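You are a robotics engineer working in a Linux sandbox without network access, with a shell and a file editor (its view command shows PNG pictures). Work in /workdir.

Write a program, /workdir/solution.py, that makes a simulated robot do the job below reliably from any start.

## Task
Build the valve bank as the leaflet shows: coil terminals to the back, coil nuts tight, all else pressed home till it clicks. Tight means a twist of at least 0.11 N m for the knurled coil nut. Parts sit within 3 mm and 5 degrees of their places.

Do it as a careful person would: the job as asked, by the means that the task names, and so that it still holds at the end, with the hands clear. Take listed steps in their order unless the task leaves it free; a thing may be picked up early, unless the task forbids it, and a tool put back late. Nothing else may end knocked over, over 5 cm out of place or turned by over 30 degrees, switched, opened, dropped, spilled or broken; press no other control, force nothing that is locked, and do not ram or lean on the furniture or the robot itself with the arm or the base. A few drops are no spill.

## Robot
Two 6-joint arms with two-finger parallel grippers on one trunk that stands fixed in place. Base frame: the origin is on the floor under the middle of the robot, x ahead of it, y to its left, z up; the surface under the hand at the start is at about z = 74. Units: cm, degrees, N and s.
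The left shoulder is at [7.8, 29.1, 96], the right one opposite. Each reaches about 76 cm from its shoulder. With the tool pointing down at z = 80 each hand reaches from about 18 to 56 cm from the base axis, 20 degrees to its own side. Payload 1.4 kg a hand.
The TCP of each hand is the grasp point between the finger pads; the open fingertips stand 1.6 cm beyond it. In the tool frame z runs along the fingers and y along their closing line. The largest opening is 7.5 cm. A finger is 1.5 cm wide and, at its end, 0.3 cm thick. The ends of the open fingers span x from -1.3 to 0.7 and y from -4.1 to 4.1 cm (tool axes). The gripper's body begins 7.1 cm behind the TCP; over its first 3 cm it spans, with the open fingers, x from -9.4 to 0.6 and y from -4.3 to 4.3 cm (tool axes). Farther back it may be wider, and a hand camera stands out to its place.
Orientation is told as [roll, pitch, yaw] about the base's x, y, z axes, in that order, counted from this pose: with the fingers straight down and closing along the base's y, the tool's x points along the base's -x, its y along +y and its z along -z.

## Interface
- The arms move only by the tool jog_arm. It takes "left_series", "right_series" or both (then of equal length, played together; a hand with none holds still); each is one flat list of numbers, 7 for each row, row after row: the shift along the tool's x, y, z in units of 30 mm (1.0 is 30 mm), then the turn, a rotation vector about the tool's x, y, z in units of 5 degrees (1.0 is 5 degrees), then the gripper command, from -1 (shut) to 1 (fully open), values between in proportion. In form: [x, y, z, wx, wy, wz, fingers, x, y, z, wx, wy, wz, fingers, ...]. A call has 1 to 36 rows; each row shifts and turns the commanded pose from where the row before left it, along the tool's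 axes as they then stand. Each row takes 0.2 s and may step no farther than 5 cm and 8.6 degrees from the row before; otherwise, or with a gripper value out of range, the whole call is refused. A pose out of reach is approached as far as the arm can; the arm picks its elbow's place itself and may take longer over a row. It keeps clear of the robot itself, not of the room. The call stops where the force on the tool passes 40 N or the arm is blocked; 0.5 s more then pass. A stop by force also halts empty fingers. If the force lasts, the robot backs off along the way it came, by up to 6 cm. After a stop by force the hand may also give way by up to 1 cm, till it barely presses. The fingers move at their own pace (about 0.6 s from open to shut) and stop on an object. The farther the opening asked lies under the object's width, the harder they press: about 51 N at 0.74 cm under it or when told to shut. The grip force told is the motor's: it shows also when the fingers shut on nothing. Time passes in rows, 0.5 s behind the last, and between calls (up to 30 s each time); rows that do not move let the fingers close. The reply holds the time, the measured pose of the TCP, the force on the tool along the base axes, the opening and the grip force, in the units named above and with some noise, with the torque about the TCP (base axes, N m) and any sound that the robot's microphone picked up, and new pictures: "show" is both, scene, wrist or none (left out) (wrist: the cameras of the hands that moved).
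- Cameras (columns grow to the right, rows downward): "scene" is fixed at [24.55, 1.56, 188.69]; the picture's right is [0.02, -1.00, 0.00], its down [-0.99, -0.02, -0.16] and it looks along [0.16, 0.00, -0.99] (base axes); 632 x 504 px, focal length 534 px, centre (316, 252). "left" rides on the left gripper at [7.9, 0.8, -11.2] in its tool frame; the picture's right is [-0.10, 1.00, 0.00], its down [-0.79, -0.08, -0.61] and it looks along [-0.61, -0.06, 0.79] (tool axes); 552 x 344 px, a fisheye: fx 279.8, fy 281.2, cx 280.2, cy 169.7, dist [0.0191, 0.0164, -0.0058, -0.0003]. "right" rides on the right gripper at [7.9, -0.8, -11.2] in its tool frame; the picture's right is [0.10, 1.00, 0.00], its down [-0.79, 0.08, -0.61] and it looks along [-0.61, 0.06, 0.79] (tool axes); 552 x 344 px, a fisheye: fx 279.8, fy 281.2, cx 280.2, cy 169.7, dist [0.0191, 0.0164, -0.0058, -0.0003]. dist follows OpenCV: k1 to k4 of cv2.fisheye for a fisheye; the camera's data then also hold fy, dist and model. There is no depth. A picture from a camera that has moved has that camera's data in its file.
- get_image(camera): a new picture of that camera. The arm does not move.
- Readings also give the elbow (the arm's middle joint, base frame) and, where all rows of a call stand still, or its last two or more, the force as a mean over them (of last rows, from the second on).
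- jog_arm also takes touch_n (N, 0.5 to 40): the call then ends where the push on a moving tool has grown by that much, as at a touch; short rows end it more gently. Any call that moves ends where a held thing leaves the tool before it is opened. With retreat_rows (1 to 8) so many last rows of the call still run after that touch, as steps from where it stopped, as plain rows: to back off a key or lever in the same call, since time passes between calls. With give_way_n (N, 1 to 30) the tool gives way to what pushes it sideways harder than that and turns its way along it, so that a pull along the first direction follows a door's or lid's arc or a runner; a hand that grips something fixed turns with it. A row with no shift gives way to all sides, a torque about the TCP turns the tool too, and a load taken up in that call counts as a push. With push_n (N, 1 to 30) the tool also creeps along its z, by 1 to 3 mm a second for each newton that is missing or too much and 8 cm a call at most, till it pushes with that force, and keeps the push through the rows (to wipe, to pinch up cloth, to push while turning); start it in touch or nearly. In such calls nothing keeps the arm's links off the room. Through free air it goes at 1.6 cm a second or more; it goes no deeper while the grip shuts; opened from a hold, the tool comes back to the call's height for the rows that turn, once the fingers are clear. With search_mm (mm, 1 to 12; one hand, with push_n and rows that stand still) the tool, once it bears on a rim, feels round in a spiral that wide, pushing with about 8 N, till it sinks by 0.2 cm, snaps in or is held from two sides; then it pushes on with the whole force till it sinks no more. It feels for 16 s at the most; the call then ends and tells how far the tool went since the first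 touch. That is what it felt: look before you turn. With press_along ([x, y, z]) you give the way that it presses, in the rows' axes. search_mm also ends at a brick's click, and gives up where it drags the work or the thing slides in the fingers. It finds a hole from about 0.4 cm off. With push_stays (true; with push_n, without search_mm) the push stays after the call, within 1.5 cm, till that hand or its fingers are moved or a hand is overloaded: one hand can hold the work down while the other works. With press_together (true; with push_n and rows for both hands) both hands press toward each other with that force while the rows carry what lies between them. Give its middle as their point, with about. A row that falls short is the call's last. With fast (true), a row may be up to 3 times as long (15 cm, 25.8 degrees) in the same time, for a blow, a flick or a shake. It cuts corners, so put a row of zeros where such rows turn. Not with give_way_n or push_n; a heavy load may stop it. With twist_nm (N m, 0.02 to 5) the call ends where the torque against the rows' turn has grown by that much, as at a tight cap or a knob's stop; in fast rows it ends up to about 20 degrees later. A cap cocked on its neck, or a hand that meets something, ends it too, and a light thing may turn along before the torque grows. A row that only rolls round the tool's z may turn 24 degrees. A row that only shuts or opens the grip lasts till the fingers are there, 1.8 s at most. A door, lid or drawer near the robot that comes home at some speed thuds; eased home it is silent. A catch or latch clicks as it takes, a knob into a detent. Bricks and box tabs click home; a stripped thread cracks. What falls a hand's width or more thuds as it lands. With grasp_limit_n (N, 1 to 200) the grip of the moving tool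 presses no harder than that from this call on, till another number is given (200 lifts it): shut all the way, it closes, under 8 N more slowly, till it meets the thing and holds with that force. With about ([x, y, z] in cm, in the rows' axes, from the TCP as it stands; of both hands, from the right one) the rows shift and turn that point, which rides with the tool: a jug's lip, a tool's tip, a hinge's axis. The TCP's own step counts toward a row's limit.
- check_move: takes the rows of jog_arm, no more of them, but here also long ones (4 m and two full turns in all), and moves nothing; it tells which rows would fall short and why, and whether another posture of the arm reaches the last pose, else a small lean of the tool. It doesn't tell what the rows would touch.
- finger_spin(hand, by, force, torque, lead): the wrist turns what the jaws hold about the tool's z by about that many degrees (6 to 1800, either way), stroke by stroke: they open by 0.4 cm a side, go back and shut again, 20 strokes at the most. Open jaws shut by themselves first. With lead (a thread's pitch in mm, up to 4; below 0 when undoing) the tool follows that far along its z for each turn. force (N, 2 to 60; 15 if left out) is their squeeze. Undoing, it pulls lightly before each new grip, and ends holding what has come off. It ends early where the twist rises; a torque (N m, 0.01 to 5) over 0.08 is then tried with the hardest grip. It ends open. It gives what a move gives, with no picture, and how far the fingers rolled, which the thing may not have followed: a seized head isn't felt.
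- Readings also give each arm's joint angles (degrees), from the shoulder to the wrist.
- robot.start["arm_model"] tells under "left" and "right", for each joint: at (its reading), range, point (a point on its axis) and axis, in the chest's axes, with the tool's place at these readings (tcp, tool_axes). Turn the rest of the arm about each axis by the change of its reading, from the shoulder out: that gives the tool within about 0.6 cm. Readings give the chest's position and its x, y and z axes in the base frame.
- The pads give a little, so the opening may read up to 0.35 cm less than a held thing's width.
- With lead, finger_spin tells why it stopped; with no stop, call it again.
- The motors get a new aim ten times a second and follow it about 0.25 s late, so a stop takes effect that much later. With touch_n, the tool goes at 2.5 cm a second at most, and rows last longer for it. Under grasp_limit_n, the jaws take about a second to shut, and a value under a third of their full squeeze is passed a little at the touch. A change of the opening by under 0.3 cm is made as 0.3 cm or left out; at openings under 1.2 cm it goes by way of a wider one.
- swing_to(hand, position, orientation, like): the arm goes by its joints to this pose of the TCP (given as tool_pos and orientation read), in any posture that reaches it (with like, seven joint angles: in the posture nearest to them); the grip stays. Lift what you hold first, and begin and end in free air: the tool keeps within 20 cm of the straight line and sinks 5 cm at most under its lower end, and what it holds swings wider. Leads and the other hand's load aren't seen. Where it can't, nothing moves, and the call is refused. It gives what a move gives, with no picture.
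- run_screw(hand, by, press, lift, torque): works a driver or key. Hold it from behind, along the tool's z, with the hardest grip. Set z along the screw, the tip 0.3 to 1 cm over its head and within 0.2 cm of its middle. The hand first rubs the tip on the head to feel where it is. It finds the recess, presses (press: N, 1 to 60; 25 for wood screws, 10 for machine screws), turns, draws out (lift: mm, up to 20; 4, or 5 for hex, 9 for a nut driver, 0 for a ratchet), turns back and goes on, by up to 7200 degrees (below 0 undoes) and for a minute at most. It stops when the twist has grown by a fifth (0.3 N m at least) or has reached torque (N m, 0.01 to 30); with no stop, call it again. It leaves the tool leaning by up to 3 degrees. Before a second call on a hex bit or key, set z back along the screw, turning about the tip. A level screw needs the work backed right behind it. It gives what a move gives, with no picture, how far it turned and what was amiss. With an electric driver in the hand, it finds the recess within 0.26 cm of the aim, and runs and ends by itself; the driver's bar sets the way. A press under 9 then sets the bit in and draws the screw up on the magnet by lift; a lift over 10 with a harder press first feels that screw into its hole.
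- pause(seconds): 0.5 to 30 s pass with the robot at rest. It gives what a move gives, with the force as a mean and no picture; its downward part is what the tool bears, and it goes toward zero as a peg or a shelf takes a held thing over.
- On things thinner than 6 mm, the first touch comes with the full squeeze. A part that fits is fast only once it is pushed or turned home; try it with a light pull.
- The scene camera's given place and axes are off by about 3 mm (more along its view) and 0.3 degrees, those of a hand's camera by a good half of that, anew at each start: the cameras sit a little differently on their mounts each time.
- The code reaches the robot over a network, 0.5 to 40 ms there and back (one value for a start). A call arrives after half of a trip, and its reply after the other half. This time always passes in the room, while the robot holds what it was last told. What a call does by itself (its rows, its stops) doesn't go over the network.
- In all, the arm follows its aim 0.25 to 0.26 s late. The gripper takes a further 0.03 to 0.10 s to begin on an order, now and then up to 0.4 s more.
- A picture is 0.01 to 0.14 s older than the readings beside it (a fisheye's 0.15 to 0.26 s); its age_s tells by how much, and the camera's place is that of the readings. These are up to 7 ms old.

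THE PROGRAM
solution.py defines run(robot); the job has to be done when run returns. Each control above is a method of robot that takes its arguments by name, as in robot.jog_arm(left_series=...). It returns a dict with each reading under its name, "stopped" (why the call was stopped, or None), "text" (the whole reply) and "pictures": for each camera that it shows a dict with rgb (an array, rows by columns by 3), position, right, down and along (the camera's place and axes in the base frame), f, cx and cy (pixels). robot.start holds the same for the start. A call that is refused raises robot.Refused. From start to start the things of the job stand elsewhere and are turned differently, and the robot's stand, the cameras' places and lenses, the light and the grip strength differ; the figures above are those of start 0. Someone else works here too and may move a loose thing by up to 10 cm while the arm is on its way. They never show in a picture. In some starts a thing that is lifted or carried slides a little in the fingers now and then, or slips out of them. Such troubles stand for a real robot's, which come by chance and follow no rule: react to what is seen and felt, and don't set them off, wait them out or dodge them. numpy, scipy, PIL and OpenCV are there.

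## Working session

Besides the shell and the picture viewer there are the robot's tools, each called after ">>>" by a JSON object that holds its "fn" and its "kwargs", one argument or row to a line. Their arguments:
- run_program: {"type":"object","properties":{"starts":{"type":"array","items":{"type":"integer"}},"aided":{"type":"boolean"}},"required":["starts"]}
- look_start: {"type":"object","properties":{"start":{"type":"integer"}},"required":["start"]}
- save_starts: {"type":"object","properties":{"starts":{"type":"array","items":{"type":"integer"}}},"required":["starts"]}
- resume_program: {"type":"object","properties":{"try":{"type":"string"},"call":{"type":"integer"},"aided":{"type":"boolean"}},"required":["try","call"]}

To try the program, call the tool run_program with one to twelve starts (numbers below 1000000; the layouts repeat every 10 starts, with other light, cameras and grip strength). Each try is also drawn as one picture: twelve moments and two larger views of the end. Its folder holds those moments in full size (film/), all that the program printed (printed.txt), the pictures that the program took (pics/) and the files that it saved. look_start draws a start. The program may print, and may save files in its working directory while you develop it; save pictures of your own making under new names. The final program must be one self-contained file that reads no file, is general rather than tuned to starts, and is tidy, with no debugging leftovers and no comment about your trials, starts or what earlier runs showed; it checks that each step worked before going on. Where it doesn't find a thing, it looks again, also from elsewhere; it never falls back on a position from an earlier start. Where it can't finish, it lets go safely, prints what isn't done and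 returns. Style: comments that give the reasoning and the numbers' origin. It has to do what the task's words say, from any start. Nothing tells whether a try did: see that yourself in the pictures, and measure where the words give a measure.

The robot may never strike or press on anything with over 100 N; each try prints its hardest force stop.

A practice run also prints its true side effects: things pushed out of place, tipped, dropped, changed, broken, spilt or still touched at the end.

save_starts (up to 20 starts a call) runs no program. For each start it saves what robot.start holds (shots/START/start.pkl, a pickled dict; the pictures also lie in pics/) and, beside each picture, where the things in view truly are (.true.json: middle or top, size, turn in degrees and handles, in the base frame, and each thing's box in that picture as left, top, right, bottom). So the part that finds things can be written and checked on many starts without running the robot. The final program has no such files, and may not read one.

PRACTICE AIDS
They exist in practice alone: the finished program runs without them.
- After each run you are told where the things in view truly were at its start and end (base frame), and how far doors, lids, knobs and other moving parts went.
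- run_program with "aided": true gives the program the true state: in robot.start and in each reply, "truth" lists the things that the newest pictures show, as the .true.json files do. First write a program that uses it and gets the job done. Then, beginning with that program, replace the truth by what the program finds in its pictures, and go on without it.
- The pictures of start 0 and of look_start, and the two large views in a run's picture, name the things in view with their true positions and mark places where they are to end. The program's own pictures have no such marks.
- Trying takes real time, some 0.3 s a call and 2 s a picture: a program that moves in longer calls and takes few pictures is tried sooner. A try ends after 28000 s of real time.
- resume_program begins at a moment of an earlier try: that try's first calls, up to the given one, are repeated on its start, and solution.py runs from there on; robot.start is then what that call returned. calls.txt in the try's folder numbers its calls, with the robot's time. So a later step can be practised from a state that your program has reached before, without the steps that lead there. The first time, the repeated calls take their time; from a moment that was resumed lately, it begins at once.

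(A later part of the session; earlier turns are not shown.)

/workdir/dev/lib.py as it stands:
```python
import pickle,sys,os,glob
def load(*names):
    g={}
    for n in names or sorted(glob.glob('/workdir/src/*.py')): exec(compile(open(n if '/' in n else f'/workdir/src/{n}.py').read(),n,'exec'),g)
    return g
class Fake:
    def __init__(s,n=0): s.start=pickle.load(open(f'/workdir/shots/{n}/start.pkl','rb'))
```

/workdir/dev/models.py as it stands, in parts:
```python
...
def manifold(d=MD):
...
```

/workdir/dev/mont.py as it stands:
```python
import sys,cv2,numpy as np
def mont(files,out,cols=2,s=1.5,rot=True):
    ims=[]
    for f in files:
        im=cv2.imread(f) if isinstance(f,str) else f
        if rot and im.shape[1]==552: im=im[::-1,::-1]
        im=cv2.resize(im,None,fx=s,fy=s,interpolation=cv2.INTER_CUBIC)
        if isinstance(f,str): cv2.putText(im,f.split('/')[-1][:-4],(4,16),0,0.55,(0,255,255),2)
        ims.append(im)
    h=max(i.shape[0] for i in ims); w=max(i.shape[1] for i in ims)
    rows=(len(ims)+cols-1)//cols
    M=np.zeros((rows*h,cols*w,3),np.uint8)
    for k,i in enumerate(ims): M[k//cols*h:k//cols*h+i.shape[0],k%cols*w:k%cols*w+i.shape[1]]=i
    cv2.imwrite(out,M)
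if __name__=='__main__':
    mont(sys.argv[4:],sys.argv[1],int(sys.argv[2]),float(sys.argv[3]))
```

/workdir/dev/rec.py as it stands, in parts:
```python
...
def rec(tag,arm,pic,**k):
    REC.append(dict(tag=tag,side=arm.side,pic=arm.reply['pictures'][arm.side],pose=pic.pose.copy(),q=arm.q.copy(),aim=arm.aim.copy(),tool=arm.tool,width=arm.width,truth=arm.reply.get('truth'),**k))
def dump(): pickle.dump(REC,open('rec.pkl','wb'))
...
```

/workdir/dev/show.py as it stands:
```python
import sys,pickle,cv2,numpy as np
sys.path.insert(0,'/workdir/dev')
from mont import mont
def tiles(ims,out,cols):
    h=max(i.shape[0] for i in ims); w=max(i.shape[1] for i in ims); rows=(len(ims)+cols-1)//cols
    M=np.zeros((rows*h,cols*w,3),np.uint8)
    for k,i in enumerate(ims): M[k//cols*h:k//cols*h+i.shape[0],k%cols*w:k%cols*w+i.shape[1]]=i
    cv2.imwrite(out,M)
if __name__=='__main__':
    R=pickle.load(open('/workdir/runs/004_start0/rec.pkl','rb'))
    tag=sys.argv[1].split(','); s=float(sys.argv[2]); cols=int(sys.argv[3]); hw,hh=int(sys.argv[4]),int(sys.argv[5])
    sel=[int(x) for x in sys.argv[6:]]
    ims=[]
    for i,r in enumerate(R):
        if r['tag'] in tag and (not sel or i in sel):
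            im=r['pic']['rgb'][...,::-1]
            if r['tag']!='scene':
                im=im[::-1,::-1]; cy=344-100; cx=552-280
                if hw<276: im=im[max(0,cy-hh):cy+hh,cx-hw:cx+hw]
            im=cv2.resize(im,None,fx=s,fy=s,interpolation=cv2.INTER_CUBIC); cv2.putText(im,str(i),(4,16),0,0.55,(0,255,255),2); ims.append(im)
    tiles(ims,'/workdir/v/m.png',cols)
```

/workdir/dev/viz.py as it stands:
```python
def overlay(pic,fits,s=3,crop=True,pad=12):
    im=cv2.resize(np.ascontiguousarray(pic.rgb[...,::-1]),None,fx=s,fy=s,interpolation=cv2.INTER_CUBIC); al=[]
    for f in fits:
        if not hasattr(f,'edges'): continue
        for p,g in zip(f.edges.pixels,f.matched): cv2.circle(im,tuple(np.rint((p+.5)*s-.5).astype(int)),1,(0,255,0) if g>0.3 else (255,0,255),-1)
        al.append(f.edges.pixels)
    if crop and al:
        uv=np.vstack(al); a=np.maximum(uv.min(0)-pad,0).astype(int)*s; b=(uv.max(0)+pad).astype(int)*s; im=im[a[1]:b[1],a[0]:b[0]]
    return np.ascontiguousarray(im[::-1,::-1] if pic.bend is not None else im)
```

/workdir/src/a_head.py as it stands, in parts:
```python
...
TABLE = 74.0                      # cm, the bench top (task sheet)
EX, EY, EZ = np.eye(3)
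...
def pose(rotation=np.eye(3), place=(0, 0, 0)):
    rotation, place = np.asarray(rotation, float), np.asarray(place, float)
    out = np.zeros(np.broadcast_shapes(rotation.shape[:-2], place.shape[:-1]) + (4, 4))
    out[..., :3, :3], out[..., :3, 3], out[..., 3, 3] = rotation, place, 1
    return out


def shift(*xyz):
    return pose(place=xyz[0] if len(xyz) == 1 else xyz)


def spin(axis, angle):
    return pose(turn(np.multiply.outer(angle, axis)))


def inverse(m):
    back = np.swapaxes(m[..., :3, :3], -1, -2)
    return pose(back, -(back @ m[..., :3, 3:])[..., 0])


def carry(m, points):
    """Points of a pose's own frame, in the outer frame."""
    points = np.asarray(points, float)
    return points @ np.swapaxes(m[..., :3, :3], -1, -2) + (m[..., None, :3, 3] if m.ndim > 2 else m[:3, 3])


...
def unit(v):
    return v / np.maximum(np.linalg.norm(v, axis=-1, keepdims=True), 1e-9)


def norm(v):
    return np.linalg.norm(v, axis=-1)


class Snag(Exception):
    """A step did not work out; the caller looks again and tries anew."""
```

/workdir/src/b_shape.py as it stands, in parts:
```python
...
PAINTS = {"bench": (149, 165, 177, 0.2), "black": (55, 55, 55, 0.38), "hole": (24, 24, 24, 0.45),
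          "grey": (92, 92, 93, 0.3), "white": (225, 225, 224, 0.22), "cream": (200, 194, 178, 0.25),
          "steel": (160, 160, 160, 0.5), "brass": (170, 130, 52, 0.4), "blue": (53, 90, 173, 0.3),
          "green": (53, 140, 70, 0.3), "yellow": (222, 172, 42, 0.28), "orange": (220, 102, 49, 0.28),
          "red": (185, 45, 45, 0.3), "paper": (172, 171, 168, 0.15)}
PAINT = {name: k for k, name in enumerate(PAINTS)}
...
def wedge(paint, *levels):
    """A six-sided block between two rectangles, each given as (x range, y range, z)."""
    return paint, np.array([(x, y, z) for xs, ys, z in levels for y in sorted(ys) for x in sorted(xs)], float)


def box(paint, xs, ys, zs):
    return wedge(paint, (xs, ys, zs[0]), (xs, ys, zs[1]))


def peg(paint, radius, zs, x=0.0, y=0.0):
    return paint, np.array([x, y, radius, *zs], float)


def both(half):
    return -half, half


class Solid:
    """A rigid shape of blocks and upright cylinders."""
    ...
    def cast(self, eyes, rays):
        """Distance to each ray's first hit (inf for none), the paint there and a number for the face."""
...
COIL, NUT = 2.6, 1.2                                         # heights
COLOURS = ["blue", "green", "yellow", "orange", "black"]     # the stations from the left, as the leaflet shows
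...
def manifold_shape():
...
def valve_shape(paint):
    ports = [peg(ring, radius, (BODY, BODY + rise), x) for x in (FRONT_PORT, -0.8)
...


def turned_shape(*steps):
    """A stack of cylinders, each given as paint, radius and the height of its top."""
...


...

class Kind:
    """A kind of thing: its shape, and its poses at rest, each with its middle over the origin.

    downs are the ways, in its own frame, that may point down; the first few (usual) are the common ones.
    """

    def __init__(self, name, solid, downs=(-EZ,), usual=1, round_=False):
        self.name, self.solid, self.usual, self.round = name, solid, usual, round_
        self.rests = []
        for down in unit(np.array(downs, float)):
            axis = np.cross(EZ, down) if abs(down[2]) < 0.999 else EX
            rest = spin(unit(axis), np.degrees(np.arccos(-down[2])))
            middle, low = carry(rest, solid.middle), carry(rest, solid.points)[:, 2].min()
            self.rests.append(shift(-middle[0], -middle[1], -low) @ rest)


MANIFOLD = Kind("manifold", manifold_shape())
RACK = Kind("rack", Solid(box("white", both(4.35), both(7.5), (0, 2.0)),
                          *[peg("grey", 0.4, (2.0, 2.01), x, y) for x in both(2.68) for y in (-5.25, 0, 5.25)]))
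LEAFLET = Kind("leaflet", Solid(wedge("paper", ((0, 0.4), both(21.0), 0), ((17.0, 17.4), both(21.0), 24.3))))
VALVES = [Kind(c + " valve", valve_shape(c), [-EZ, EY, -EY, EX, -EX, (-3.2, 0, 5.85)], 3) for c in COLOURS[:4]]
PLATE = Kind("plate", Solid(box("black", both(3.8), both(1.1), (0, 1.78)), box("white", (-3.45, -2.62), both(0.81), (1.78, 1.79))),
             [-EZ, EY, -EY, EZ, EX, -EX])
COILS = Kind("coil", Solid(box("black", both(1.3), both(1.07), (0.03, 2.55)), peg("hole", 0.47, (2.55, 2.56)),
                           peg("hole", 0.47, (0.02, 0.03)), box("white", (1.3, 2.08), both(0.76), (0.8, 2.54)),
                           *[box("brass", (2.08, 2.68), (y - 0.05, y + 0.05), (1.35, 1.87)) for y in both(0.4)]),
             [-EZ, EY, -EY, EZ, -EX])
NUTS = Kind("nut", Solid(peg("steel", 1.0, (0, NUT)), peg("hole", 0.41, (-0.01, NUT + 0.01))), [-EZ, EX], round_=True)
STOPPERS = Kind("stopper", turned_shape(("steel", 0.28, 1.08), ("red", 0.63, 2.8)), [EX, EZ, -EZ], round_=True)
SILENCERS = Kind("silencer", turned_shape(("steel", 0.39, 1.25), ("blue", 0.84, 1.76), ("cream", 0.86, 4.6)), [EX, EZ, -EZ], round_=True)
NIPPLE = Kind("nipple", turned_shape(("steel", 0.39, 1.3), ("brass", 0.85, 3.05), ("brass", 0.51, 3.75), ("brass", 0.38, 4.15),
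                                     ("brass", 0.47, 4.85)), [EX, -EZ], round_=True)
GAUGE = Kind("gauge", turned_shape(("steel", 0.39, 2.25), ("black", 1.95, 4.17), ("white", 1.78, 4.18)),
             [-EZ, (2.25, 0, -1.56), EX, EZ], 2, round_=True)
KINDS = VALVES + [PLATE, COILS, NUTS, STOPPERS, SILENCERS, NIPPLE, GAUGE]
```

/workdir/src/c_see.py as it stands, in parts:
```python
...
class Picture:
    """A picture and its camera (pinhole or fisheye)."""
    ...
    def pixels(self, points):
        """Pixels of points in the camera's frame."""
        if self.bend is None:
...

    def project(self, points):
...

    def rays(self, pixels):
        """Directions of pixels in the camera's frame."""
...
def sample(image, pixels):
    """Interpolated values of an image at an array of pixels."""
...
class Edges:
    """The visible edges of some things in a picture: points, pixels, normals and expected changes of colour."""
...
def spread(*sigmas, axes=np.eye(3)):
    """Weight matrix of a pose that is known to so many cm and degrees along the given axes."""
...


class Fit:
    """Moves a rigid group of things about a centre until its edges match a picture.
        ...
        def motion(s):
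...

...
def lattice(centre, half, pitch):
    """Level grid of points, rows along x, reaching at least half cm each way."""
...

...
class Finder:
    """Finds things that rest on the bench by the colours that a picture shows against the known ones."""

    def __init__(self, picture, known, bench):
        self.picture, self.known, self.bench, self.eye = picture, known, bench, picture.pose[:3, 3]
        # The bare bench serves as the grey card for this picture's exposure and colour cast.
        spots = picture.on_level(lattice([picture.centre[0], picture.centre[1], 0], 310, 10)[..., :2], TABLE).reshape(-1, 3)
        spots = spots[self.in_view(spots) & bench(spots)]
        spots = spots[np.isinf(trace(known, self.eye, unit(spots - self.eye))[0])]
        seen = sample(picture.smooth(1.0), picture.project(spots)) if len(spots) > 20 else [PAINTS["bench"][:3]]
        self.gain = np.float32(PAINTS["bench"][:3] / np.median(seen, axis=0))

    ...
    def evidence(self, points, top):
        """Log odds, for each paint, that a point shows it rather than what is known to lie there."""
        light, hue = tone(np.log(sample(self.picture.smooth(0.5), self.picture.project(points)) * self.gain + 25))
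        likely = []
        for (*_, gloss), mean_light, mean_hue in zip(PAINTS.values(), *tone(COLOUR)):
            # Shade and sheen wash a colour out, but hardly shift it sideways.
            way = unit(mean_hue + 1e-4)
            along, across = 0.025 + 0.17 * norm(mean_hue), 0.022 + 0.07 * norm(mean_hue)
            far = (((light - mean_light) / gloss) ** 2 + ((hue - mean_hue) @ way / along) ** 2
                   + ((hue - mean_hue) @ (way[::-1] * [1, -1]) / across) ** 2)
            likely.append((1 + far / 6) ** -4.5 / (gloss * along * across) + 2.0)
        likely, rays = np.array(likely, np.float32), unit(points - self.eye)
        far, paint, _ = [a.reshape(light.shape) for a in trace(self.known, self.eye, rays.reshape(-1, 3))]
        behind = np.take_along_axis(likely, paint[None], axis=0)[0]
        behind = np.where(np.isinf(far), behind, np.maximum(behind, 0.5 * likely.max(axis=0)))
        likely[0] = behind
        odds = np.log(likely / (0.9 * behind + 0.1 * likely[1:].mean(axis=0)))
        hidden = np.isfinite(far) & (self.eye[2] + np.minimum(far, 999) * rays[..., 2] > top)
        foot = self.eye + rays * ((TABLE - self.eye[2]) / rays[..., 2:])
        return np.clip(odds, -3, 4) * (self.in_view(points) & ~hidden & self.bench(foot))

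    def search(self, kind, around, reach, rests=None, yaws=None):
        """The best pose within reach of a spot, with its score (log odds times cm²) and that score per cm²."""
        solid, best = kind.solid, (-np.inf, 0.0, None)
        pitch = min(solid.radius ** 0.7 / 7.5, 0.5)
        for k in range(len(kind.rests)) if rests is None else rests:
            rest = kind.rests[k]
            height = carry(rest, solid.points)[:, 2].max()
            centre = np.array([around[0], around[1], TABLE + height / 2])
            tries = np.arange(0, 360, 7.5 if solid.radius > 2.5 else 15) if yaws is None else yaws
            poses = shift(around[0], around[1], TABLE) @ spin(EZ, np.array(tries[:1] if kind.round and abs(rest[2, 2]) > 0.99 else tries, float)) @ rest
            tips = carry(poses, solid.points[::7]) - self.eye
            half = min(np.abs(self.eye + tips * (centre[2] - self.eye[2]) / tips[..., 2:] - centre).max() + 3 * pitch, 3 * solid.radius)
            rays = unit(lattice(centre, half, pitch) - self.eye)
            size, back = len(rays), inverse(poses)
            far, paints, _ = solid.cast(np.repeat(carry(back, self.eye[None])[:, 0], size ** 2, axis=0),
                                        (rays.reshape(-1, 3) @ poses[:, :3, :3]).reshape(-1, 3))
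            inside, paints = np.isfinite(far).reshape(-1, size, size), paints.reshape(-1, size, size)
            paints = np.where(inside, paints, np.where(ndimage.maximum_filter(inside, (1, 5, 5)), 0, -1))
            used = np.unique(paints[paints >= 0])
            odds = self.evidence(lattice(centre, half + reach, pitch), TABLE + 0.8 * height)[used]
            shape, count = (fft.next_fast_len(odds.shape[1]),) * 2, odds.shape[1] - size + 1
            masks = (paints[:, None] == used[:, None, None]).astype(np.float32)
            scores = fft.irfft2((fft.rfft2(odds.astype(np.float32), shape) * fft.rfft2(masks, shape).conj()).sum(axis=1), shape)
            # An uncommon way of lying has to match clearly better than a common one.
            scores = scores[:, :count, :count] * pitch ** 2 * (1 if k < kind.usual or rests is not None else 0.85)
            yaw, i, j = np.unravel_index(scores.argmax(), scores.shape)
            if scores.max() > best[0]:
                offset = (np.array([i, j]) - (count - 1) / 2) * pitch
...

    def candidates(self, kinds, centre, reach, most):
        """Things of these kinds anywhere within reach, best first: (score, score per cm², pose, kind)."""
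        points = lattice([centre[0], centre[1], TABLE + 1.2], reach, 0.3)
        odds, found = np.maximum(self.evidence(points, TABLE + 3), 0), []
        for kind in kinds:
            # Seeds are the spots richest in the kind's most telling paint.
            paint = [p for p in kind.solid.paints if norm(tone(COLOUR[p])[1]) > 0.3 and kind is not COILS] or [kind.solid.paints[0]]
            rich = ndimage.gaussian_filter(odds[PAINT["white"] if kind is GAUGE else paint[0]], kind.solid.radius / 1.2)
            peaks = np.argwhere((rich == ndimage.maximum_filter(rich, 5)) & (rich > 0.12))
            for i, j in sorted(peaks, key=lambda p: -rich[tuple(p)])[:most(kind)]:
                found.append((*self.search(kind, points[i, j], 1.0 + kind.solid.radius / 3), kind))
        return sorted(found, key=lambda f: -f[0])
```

View /workdir/v/m.png

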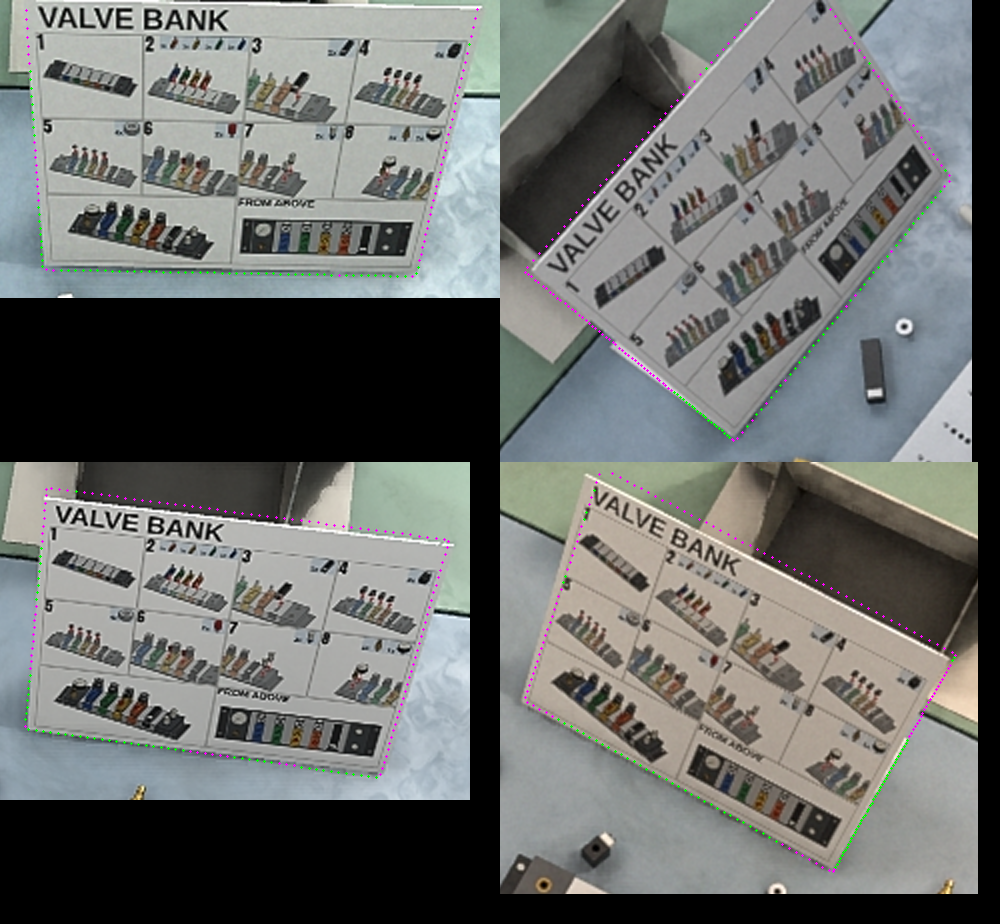

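```bash
cd /workdir; python3 - <<'E'
s=open('src/b_shape.py').read()
s=s.replace("((0, 0.4), both(21.0), 0), ((17.0, 17.4), both(21.0), 24.3)","((0, 0.4), both(20.8), 0), ((15.0, 15.4), both(20.8), 26.2)")
open('src/b_shape.py','w').write(s)
s=open('src/c_see.py').read()
s=s.replace('''    def __init__(self, picture, known, bench):
        self.picture, self.known, self.bench, self.eye = picture, known, bench, picture.pose[:3, 3]''','''    def __init__(self, picture, known, bench):
        self.picture, self.known, self.bench, self.eye = picture, known, bench, picture.pose[:3, 3]''')
s=s.replace("def search(self, kind, around, reach, rests=None, yaws=None):","def search(self, kind, around, reach, rests=None, yaws=None, level=TABLE):")
s=s.replace("centre = np.array([around[0], around[1], TABLE + height / 2])","centre = np.array([around[0], around[1], level + height / 2])")
s=s.replace("poses = shift(around[0], around[1], TABLE) @","poses = shift(around[0], around[1], level) @")
s=s.replace("pitch), TABLE + 0.8 * height)[used]","pitch), level + 0.8 * height)[used]")
a=s.index("    def candidates(")
s=s[:a]+'''    def seeds(self, kinds, centre, reach):
        """For each kind, the spots that are richest in its most telling paint, best first."""
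        points = lattice([centre[0], centre[1], TABLE + 1.2], reach, 0.3)
        odds = np.maximum(self.evidence(points, TABLE + 9), 0)
        for kind in kinds:
            rich = ndimage.gaussian_filter(odds[PAINT[kind.paint]], kind.solid.radius / 1.2)
            peaks = np.argwhere((rich == ndimage.maximum_filter(rich, 5)) & (rich > 0.12))
            yield kind, [points[i, j] for i, j in sorted(peaks, key=lambda p: -rich[tuple(p)])]
'''
open('src/c_see.py','w').write(s)
s=open('src/b_shape.py').read()
a=s.index("class Kind:")
s=s[:a]+'''class Kind:
    """A kind of thing: its shape, its most telling paint, and its poses at rest with its middle over the origin.

    downs are the ways, in its own frame, that may point down; the first few (usual) are the common ones.
    """

    def __init__(self, name, paint, solid, downs=(-EZ,), usual=1, round_=False):
        self.name, self.paint, self.solid, self.usual, self.round = name, paint, solid, usual, round_
        self.downs, self.rests = unit(np.array(downs, float)), []
        for down in self.downs:
            axis = np.cross(EZ, down) if abs(down[2]) < 0.999 else EX
            rest = spin(unit(axis), np.degrees(np.arccos(-down[2])))
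            middle, low = carry(rest, solid.middle), carry(rest, solid.points)[:, 2].min()
            self.rests.append(shift(-middle[0], -middle[1], -low) @ rest)


MANIFOLD = Kind("manifold", "white", manifold_shape())
RACK = Kind("rack", "white", Solid(box("white", both(4.35), both(7.5), (0, 2.0)),
                                   *[peg("grey", 0.4, (2.0, 2.01), x, y) for x in both(2.68) for y in (-5.25, 0, 5.25)]))
LEAFLET = Kind("leaflet", "paper", Solid(wedge("paper", ((0, 0.4), both(20.8), 0), ((15.0, 15.4), both(20.8), 26.2))))
VALVES = [Kind(c + " valve", c, valve_shape(c), [-EZ, EY, -EY, EX, -EX, (-3.2, 0, 5.85)], 3) for c in COLOURS[:4]]
PLATE = Kind("plate", "black", Solid(box("black", both(3.8), both(1.1), (0, 1.78)),
                                     box("white", (-3.45, -2.62), both(0.81), (1.78, 1.79))), [-EZ, EY, -EY, EZ, EX, -EX])
COIL_KIND = Kind("coil", "black", Solid(box("black", both(1.3), both(1.07), (0.03, 2.55)), peg("hole", 0.47, (2.55, 2.56)),
                                        peg("hole", 0.47, (0.02, 0.03)), box("white", (1.3, 2.08), both(0.76), (0.8, 2.54)),
                                        *[box("brass", (2.08, 2.68), (y - 0.05, y + 0.05), (1.35, 1.87)) for y in both(0.4)]),
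                 [-EZ, EY, -EY, EZ, -EX])
NUT_KIND = Kind("nut", "steel", Solid(peg("steel", 1.0, (0, NUT)), peg("hole", 0.41, (-0.01, NUT + 0.01))), [-EZ, EX], round_=True)
STOPPER = Kind("stopper", "red", turned_shape(("steel", 0.28, 1.08), ("red", 0.63, 2.8)), [EX, EZ], round_=True)
SILENCER = Kind("silencer", "cream", turned_shape(("steel", 0.39, 1.25), ("blue", 0.84, 1.76), ("cream", 0.86, 4.6)),
                [EX, EZ], round_=True)
NIPPLE = Kind("nipple", "brass", turned_shape(("steel", 0.39, 1.3), ("brass", 0.85, 3.05), ("brass", 0.51, 3.75),
                                              ("brass", 0.38, 4.15), ("brass", 0.47, 4.85)), [EX], round_=True)
GAUGE = Kind("gauge", "white", turned_shape(("steel", 0.39, 2.25), ("black", 1.95, 4.17), ("white", 1.78, 4.18)),
             [-EZ, (2.25, 0, -1.56), EX, EZ], 2, round_=True)
'''
open('src/b_shape.py','w').write(s)
E
cat > dev/s5.py <<'E'
from lib import *
from show import tiles
import time
globals().update(load('a_head','b_shape','c_see')); exec(open('viz.py').read())
np.set_printoptions(precision=2,suppress=True,linewidth=200)
from collections import Counter
want=Counter(VALVES+[PLATE,NIPPLE,GAUGE]+[COIL_KIND,NUT_KIND]*4+[STOPPER,SILENCER]*2)
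for n in map(int,sys.argv[1:]):
    r=pickle.load(open(f'../runs/007_start{n}/rec.pkl','rb'))[0]
    p=Picture(r['pic']); t=time.time()
    F=Finder(p,[],lambda q:(np.abs(q[...,0]-54)<36)&(np.abs(q[...,1]+8)<52))
    sc,de,M=F.search(MANIFOLD,(50,-8),20,yaws=np.arange(-12,13,3))
    for k in range(2):
        f=Fit(p,[(MANIFOLD.solid,M)],[],M[:3,3],spread(1,1,.01,.01,.01,3),reach=8); M=f.motion@M
    F.bench=lambda q:(np.abs(q[...,0]-54)<36)&(np.abs(q[...,1]-M[1,3])<59)
    F.known=[(MANIFOLD.solid,M)]
    R=F.search(RACK,M[:2,3]+[5,-33],12)[2]; L=F.search(LEAFLET,M[:2,3]+[26,0],14,yaws=np.arange(-9,10,3))[2]
    F.known+=[(RACK.solid,R),(LEAFLET.solid,L)]
    print('start',n)
    for kind,spots in F.seeds(want,[54,M[1,3]],60):
        res=sorted([F.search(kind,s,1+kind.solid.radius/3) for s in spots[:want[kind]*2+6]],key=lambda r:-r[0])
        print(' ',kind.name,len(spots),' | '.join(f"{a:.0f} {b:.1f} ({m[0,3]:.0f},{m[1,3]:.0f})"+('*' if i==want[kind]-1 else '') for i,(a,b,m) in enumerate(res[:want[kind]+2])))
    print(time.time()-t)
E
cd dev; python3 s5.py 0 2 3 9
```

```text
start 0
  blue valve 5 43 1.9 (48,28)* | 3 0.1 (74,-11) | 3 0.2 (73,9)
  green valve 3 55 2.0 (33,26)* | 2 0.1 (74,8) | 1 0.1 (74,-12)
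  yellow valve 2 52 1.8 (59,2)* | -11 -0.9 (41,-24)
  orange valve 3 63 1.9 (73,35)* | 2 0.1 (74,-1) | 1 0.1 (78,-21)
  plate 26 34 1.6 (44,40)* | 15 0.8 (33,28) | 12 0.6 (61,2)
  nipple 10 9 1.6 (61,-3)* | 8 1.3 (60,5) | 8 1.3 (41,-24)
  gauge 32 36 2.5 (33,-27)* | 8 0.7 (43,37) | 6 0.5 (53,41)
  coil 39 21 2.3 (44,21) | 20 2.3 (63,11) | 18 2.0 (60,26) | 16 1.5 (54,43)* | 14 1.4 (44,39) | 5 0.6 (31,28)
  nut 126 9 2.1 (54,43) | 9 2.1 (60,27) | 8 2.1 (64,11) | 8 1.9 (45,38)* | 8 1.9 (45,38) | 8 2.0 (44,22)
  stopper 4 4 1.4 (38,-32) | 4 1.1 (61,-32)* | 0 0.0 (70,-21) | 0 0.0 (72,3)
  silencer 31 11 1.4 (61,-36) | 9 1.2 (62,-27)* | 2 0.3 (34,-31) | 2 0.3 (41,-24)
8.37366533279419
start 2
  blue valve 5 42 1.9 (42,27)* | 3 0.2 (73,2) | 3 0.2 (72,-16)
  green valve 3 33 1.2 (45,35)* | 1 0.1 (74,2) | 1 0.1 (78,-24)
  yellow valve 2 56 2.1 (30,13)* | -11 -0.9 (60,-7)
  orange valve 3 59 1.9 (71,24)* | 1 0.1 (74,-8) | 1 0.0 (75,-29)
  plate 21 30 1.6 (52,46)* | 15 1.3 (55,-28) | 10 0.5 (31,13)
  nipple 9 8 1.3 (28,15)* | 7 1.2 (34,13) | 6 1.1 (59,-7)
  gauge 29 35 2.8 (55,-27)* | 7 0.7 (60,36) | 5 0.5 (50,49)
  coil 34 26 2.5 (57,-28) | 20 2.1 (49,21) | 20 2.0 (55,23) | 20 1.8 (61,34)* | 19 1.9 (61,12) | 13 1.4 (51,44)
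  nut 127 10 2.3 (53,47) | 10 2.3 (52,46) | 9 2.2 (51,45) | 9 2.3 (61,34)* | 9 2.3 (61,34) | 8 2.1 (62,12)
  stopper 4 4 1.2 (63,-41) | 2 0.6 (59,-29)* | 0 0.0 (70,-28) | 0 0.0 (72,-4)
  silencer 22 8 1.1 (60,-19) | 6 0.8 (40,-35)* | 3 0.3 (59,-7) | 2 0.3 (60,-7)
7.978579759597778
start 3
  blue valve 3 33 1.6 (46,26)* | 2 0.1 (74,23) | 1 0.1 (71,-1)
  green valve 1 28 0.8 (58,52)*
  yellow valve 1 48 1.8 (35,-7)*
  orange valve 3 59 2.0 (29,31)* | 3 0.2 (71,-9) | 2 0.1 (72,14)
  plate 21 35 1.8 (55,37)* | 20 1.0 (29,33) | 15 0.7 (59,52)
  nipple 10 8 1.4 (38,-11)* | 7 1.2 (33,-4) | 2 0.3 (69,-27)
  gauge 27 27 1.8 (50,-49)* | 10 0.9 (58,7) | 7 0.6 (50,37)
  coil 34 21 2.0 (57,11) | 19 1.8 (47,39) | 19 1.8 (43,32) | 18 1.8 (54,35)* | 18 1.7 (61,28) | 7 0.9 (50,-47)
  nut 129 9 2.2 (62,28) | 9 2.2 (56,38) | 9 2.2 (62,28) | 9 2.2 (56,38)* | 9 2.1 (54,35) | 9 2.1 (54,35)
  stopper 3 3 1.1 (66,-19) | 3 1.1 (34,-35)* | 0 0.0 (72,17)
  silencer 25 4 0.6 (69,-27) | 4 0.5 (69,-27)* | 3 0.5 (29,-30) | 0 0.0 (53,-14)
6.651408672332764
start 9
  blue valve 5 49 2.4 (48,9)* | 3 0.1 (73,-25) | 2 0.2 (75,-6)
  green valve 1 40 1.4 (49,22)*
  yellow valve 2 35 1.2 (65,-17)* | -15 -1.3 (34,-22)
  orange valve 3 44 1.5 (35,29)* | 1 0.0 (77,-38) | 1 0.0 (73,-15)
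  plate 22 43 1.9 (73,26)* | 16 0.8 (50,24) | 13 0.6 (44,-30)
  nipple 9 16 2.5 (67,-21)* | 14 2.2 (61,-18) | 7 1.1 (35,-25)
  gauge 35 42 2.6 (37,-58)* | 12 1.0 (47,-32) | 11 0.8 (69,25)
  coil 36 21 2.4 (43,14) | 21 2.1 (56,10) | 18 1.6 (72,25) | 17 1.9 (60,1)* | 15 1.3 (72,27) | 14 1.7 (42,26)
  nut 144 10 2.5 (42,27) | 8 2.1 (61,2) | 8 1.9 (72,24) | 8 1.9 (73,29)* | 8 2.2 (44,15) | 8 1.8 (73,29)
  stopper 5 4 1.4 (43,-28) | 3 1.1 (63,-37)* | 0 0.2 (31,30) | 0 0.0 (72,-37)
  silencer 31 6 0.9 (37,-38) | 5 0.7 (42,-35)* | 5 0.6 (35,-61) | 2 0.3 (35,-25)
6.617347717285156
```

```bash
cd /workdir; python3 - <<'E'
s=open('src/c_see.py').read()
a=s.index("        behind = np.take_along_axis"); b=s.index("        foot = self.eye")
s=s[:a]+'''        # What is known may be a little off its place, or in shade.
        near = ndimage.maximum_filter(paint == np.arange(len(PAINTS))[:, None, None], (1, 3, 3))
        likely[0] = behind = np.maximum((likely * near).max(axis=0), 0.1 * likely.max(axis=0) * np.isfinite(far))
        odds = np.log(likely / (0.9 * behind + 0.1 * likely[1:].mean(axis=0)))
        hidden = np.isfinite(far) & (self.eye[2] + np.minimum(far, 999) * rays[..., 2] > top) | near[PAINT["paper"]]
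'''+s[b:]
open('src/c_see.py','w').write(s)
E
cat > src/f_room.py <<'E'

# ---------------------------------------------------------------- the bench
CELL, CORNER, CELLS = 0.2, np.array([-10.0, -110.0]), (550, 1000)      # the height map's grid


def cells(points):
    index = np.clip((points[..., :2] - CORNER) / CELL + 0.5, 0, np.array(CELLS) - 1).astype(int)
    return index[..., 0], index[..., 1]


def height_map(things):
    """The top of the bench and of these things, cell by cell."""
    out = np.full(CELLS, TABLE, np.float32)
    for thing in things:
        rim = cells(carry(thing.pose, thing.kind.solid.points))
        i, j = np.mgrid[rim[0].min():rim[0].max() + 1, rim[1].min():rim[1].max() + 1].reshape(2, -1)
        eyes = np.column_stack([CORNER[0] + i * CELL, CORNER[1] + j * CELL, np.full(len(i), 150.0)])
        drop = thing.kind.solid.cast(carry(inverse(thing.pose), eyes), np.tile(-thing.pose[2, :3], (len(i), 1)))[0]
        out[i, j] = np.maximum(out[i, j], 150 - drop)
    return out


def widened(heights, margin):
    size = 2 * int(round(margin / CELL)) + 1
    return cv2.dilate(heights, cv2.getStructuringElement(cv2.MORPH_ELLIPSE, (size, size)))


class Thing:
    """Something on the bench, with its best known pose."""

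    def __init__(self, kind, place):
        self.kind, self.pose = kind, place

    @property
    def middle(self):
        return carry(self.pose, self.kind.solid.middle)


def shapes(things):
    return [(thing.kind.solid, thing.pose) for thing in things]


class Bench:
    """What lies where. The manifold, as the scene camera first shows it, fixes the frame for both arms."""

    def __init__(self, picture):
        # The bench is 80 by 120 cm, with the manifold near its middle and square to it.
        finder = Finder(picture, [], lambda p: (np.abs(p[..., 0] - 54) < 36) & (np.abs(p[..., 1] + 8) < 50))
        _, match, place = finder.search(MANIFOLD, (50, -8), 20, yaws=np.arange(-15, 16, 3))
        for _ in range(2):
            fit = Fit(picture, [(MANIFOLD.solid, place)], [], place[:3, 3], spread(1, 1, 0.01, 0.01, 0.01, 3), reach=8)
            place = fit.motion @ place
        if match < 1 or fit.share < 0.5:
            raise Snag("the manifold is not in sight")
        self.manifold = Thing(MANIFOLD, place)
        self.fixed, self.built, self.loose, self.mirages = [self.manifold], [], [], []

    def covers(self, points):
        return (np.abs(points[..., 0] - 54) < 37) & (np.abs(points[..., 1] - self.manifold.pose[1, 3]) < 59)

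    def things(self, *but):
        return [thing for thing in self.fixed + self.built + self.loose if thing not in but]

    def search(self, finder, kind, spot, reach, rests=None):
        """As Finder.search, on the bench and on whatever else near the spot could bear a part."""
        found = []
        for level in np.unique(self.floor[cells(lattice(spot, 1.5, 1.5))].round(1)) if kind is not RACK else [TABLE]:
            score, match, place = finder.search(kind, spot, reach, rests, level=level)
            borne = kind is RACK or abs(self.floor[cells(carry(place, kind.solid.middle))] - level) < 0.2
            found.append((score * (1 if borne else 0.6), match, place))
        return max(found, key=lambda f: f[0])

    def survey(self, picture, wanted):
        """Finds the leaflet, the rack and the wanted kinds anew, big ones first so that they explain their pixels."""
        centre = self.manifold.pose[:3, 3]
        finder = Finder(picture, shapes([self.manifold] + self.built), self.covers)
        leaflet = finder.search(LEAFLET, centre + [28, 0, 0], 16, yaws=np.arange(-12, 13, 3))[2]
        self.fixed, self.loose = [self.manifold, Thing(LEAFLET, leaflet)], []
        self.floor = height_map([self.manifold])
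        for kind in [RACK] + sorted(dict.fromkeys(wanted), key=lambda k: -k.bulk):
            count, finder.known = max(wanted.count(kind), 1), shapes(self.things())
            spots = finder.seeds(kind, centre + [4, 0, 0], 60)[:2 * count + 5]
            found = [self.search(finder, kind, spot, 1 + kind.solid.radius / 3) for spot in spots]
            for score, match, place in sorted(found, key=lambda f: -f[0]):
                thing = Thing(kind, place)
                taken = [t for t in self.things() + self.mirages if t.kind is kind]
                if count and match > 0.35 and all(norm(t.middle - thing.middle) > 1.7 for t in taken):
                    thing.match=match
                    (self.fixed if kind is RACK else self.loose).append(thing)
                    count -= 1
            if kind is RACK:
                self.floor = height_map(self.fixed[::2])
E
python3 - <<'E'
s=open('/workdir/src/c_see.py').read()
a=s.index("    def seeds(")
s=s[:a]+'''    def seeds(self, kind, centre, reach):
        """The spots that are richest in a kind's most telling paint, best first."""
        points = lattice([centre[0], centre[1], TABLE + 1.2], reach, 0.3)
        odds = np.maximum(self.evidence(points, TABLE + 9)[PAINT[kind.paint]], 0)
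        rich = ndimage.gaussian_filter(odds, kind.solid.radius / 1.2)
        peaks = np.argwhere((rich == ndimage.maximum_filter(rich, 5)) & (rich > 0.12))
        return [points[i, j] for i, j in sorted(peaks, key=lambda p: -rich[tuple(p)])]
'''
open('/workdir/src/c_see.py','w').write(s)
s=open('/workdir/src/b_shape.py').read()
s=s.replace("self.downs, self.rests = unit(np.array(downs, float)), []","self.downs, self.rests, self.bulk = unit(np.array(downs, float)), [], ConvexHull(solid.points).volume")
open('/workdir/src/b_shape.py','w').write(s)
E
cat > dev/s6.py <<'E'
from lib import *
from show import tiles
import time
globals().update(load('a_head','b_shape','c_see','f_room')); exec(open('viz.py').read())
np.set_printoptions(precision=2,suppress=True,linewidth=200)
want=VALVES+[PLATE,NIPPLE,GAUGE]+[COIL_KIND,NUT_KIND]*4+[STOPPER,SILENCER]*2
print([(k.name,round(k.bulk,1)) for k in set(want)])
ims=[];out={}
for n in map(int,sys.argv[1:]):
    r=pickle.load(open(f'../runs/007_start{n}/rec.pkl','rb'))[0]
    p=Picture(r['pic']); t=time.time()
    B=Bench(p); B.survey(p,want)
    T=r['truth']; T=T['things'] if isinstance(T,dict) else T
    s=''
    for th in B.loose:
        c=[x for x in T if th.kind.name.split()[0] in x['name'] and ('nut' in x['name'])==(th.kind is NUT_KIND)]
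        d=min([norm(np.array(x['centre'])-th.middle) for x in c],default=-1)
        k=np.argmax(th.kind.downs@-th.pose[2,:3])
        s+=f" {th.kind.name[:3]}{k}:{th.match:.1f}/{d:.1f}"+('!!' if d>1.5 else '')
    print(n,len(B.loose),round(time.time()-t),s)
    pickle.dump([(t.kind.name,t.pose) for t in B.things()],open(f'lay{n}.pkl','wb'))
    g=lattice([53,B.manifold.pose[1,3],TABLE+0.5],58,0.16)[::-1,::-1][195:550]
    im=np.ascontiguousarray(p.rgb[...,::-1]); S=3; im=cv2.resize(im,None,fx=S,fy=S,interpolation=cv2.INTER_CUBIC)
    for th in B.things():
        for q in Edges(p,shapes([th]),[],1.2).pixels: im[tuple(np.rint((q[::-1]+.5)*S-.5).astype(int))]=(255,0,255)
    ims.append(sample(cv2.dilate(im,np.ones((2,2))),(p.project(g)+.5)*S-.5))
tiles(ims,'../v/m.png',2)
E
cd dev; python3 s6.py 0 1 2 3 4 5 6 7 8 9
```

```text
[('orange valve', 69.2), ('coil', 18.0), ('yellow valve', 69.2), ('stopper', 2.8), ('green valve', 69.2), ('gauge', 34.0), ('plate', 29.8), ('nut', 3.8), ('silencer', 9.2), ('blue valve', 69.2), ('nipple', 8.0)]
0 19 8  blu0:1.7/0.5 gre1:2.0/0.6 yel1:1.8/0.5 ora1:1.9/1.1 gau0:2.4/0.3 pla0:1.5/0.9 coi0:2.3/0.6 coi0:2.3/0.7 coi0:1.9/0.7 coi0:1.4/0.8 sil0:1.3/-1.0 sil0:1.1/-1.0 nip0:1.3/-1.0 nut0:1.6/0.6 nut1:1.2/0.7 nut1:1.2/0.6 nut0:0.5/14.2!! sto0:1.3/0.4 sto1:1.0/1.1
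1 18 8  blu0:2.5/0.5 gre1:1.4/0.4 yel1:1.9/0.6 ora1:1.1/0.4 gau0:2.7/0.5 pla0:2.1/0.3 coi0:2.7/0.5 coi0:2.4/0.4 coi0:2.5/0.3 coi0:2.4/0.5 sil0:1.1/-1.0 sil0:1.0/-1.0 nut1:1.8/0.6 nut1:1.4/0.7 nut1:1.1/0.7 nut1:0.9/0.7 sto0:1.1/0.7 sto0:0.8/0.4
2 19 9  blu0:1.9/0.5 gre1:1.2/0.6 yel1:2.1/0.5 ora1:1.9/1.0 gau1:2.9/0.6 pla0:1.5/0.9 coi0:1.9/0.6 coi0:2.0/0.7 coi0:1.9/0.6 coi0:1.9/0.6 sil0:1.0/-1.0 sil0:0.8/-1.0 nip0:1.1/-1.0 nut0:0.9/0.6 nut1:0.9/0.7 nut1:0.9/0.7 nut1:0.8/0.7 sto0:1.2/0.6 sto0:0.7/0.7
3 19 9  blu0:1.6/0.6 gre1:1.0/0.4 yel1:1.8/0.7 ora1:2.0/0.6 gau0:1.8/0.7 pla0:1.7/0.7 coi0:2.1/0.6 coi0:1.8/0.7 coi0:1.8/0.5 coi0:1.7/0.6 sil0:0.7/-1.0 sil0:0.6/-1.0 nip0:0.6/-1.0 nut1:1.8/14.3!! nut1:0.8/0.8 nut1:0.9/0.8 nut1:0.4/3.3!! sto0:1.1/0.8 sto0:1.1/0.6
4 19 8  blu0:1.5/0.6 gre1:1.3/0.7 yel1:1.9/0.4 ora1:1.3/0.7 gau0:2.1/0.4 pla0:1.9/0.6 coi0:1.9/0.5 coi0:1.9/0.6 coi0:1.9/0.5 coi0:1.2/0.4 sil0:1.5/-1.0 sil0:1.4/-1.0 nip0:1.4/-1.0 nut0:1.5/0.5 nut0:1.4/0.6 nut0:1.6/0.5 nut1:1.4/0.6 sto0:0.9/0.3 sto0:0.7/0.5
5 19 7  blu0:1.9/0.7 gre1:0.5/1.0 yel1:1.8/0.8 ora1:1.2/1.0 gau0:2.6/1.1 pla0:2.0/1.1 coi0:1.5/0.9 coi0:1.7/0.9 coi0:1.4/0.8 coi0:1.2/1.1 sil0:0.8/-1.0 sil0:0.7/-1.0 nip0:0.9/-1.0 nut0:1.5/1.1 nut1:1.6/1.0 nut1:1.7/1.0 nut1:1.2/0.9 sto0:1.3/0.8 sto0:1.1/0.8
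6 18 7  blu0:1.7/0.4 yel1:1.7/0.9 ora0:1.1/0.6 gau0:2.6/0.4 pla0:0.8/0.7 coi0:1.8/0.7 coi0:1.4/0.7 coi0:1.3/0.7 coi0:1.5/0.8 sil0:1.0/-1.0 sil0:1.0/-1.0 nip0:0.9/-1.0 nut0:1.1/0.4 nut1:1.2/0.6 nut1:1.1/0.7 nut1:1.0/0.6 sto0:1.3/0.5 sto0:0.9/0.5
7 19 7  blu0:2.4/0.2 gre1:0.8/0.4 yel1:1.4/0.7 ora1:2.0/0.3 gau0:2.4/0.4 pla0:1.7/0.6 coi0:1.9/0.6 coi0:1.8/0.6 coi0:1.5/0.6 coi0:1.7/0.3 sil0:1.6/-1.0 sil0:1.3/-1.0 nip0:1.5/-1.0 nut0:1.5/0.4 nut0:1.4/0.3 nut0:1.3/0.3 nut1:1.1/0.6 sto0:1.3/0.4 sto0:1.2/0.3
8 18 7  blu1:1.7/0.9 gre1:0.4/0.7 yel1:1.9/0.6 ora1:1.7/0.7 gau0:2.5/0.4 pla0:1.8/0.7 coi0:2.0/0.6 coi0:1.8/0.7 coi0:1.5/0.7 coi0:1.1/0.5 sil0:1.0/-1.0 sil0:0.9/-1.0 nip0:0.6/-1.0 nut1:1.2/0.6 nut1:0.7/0.4 nut1:0.7/0.5 sto0:0.9/0.4 sto0:0.7/0.4
9 19 8  blu0:2.4/0.8 gre1:1.4/0.9 yel1:1.3/0.6 ora1:1.6/0.6 gau0:2.5/0.5 pla0:1.9/0.7 coi0:2.6/0.7 coi0:2.2/0.9 coi0:1.9/0.6 coi0:1.8/0.7 sil0:1.0/-1.0 sil0:0.9/-1.0 nip0:1.0/-1.0 nut1:1.5/0.8 nut1:1.3/0.7 nut1:1.0/0.8 nut1:1.0/0.8 sto0:1.4/0.7 sto0:1.1/0.9
```

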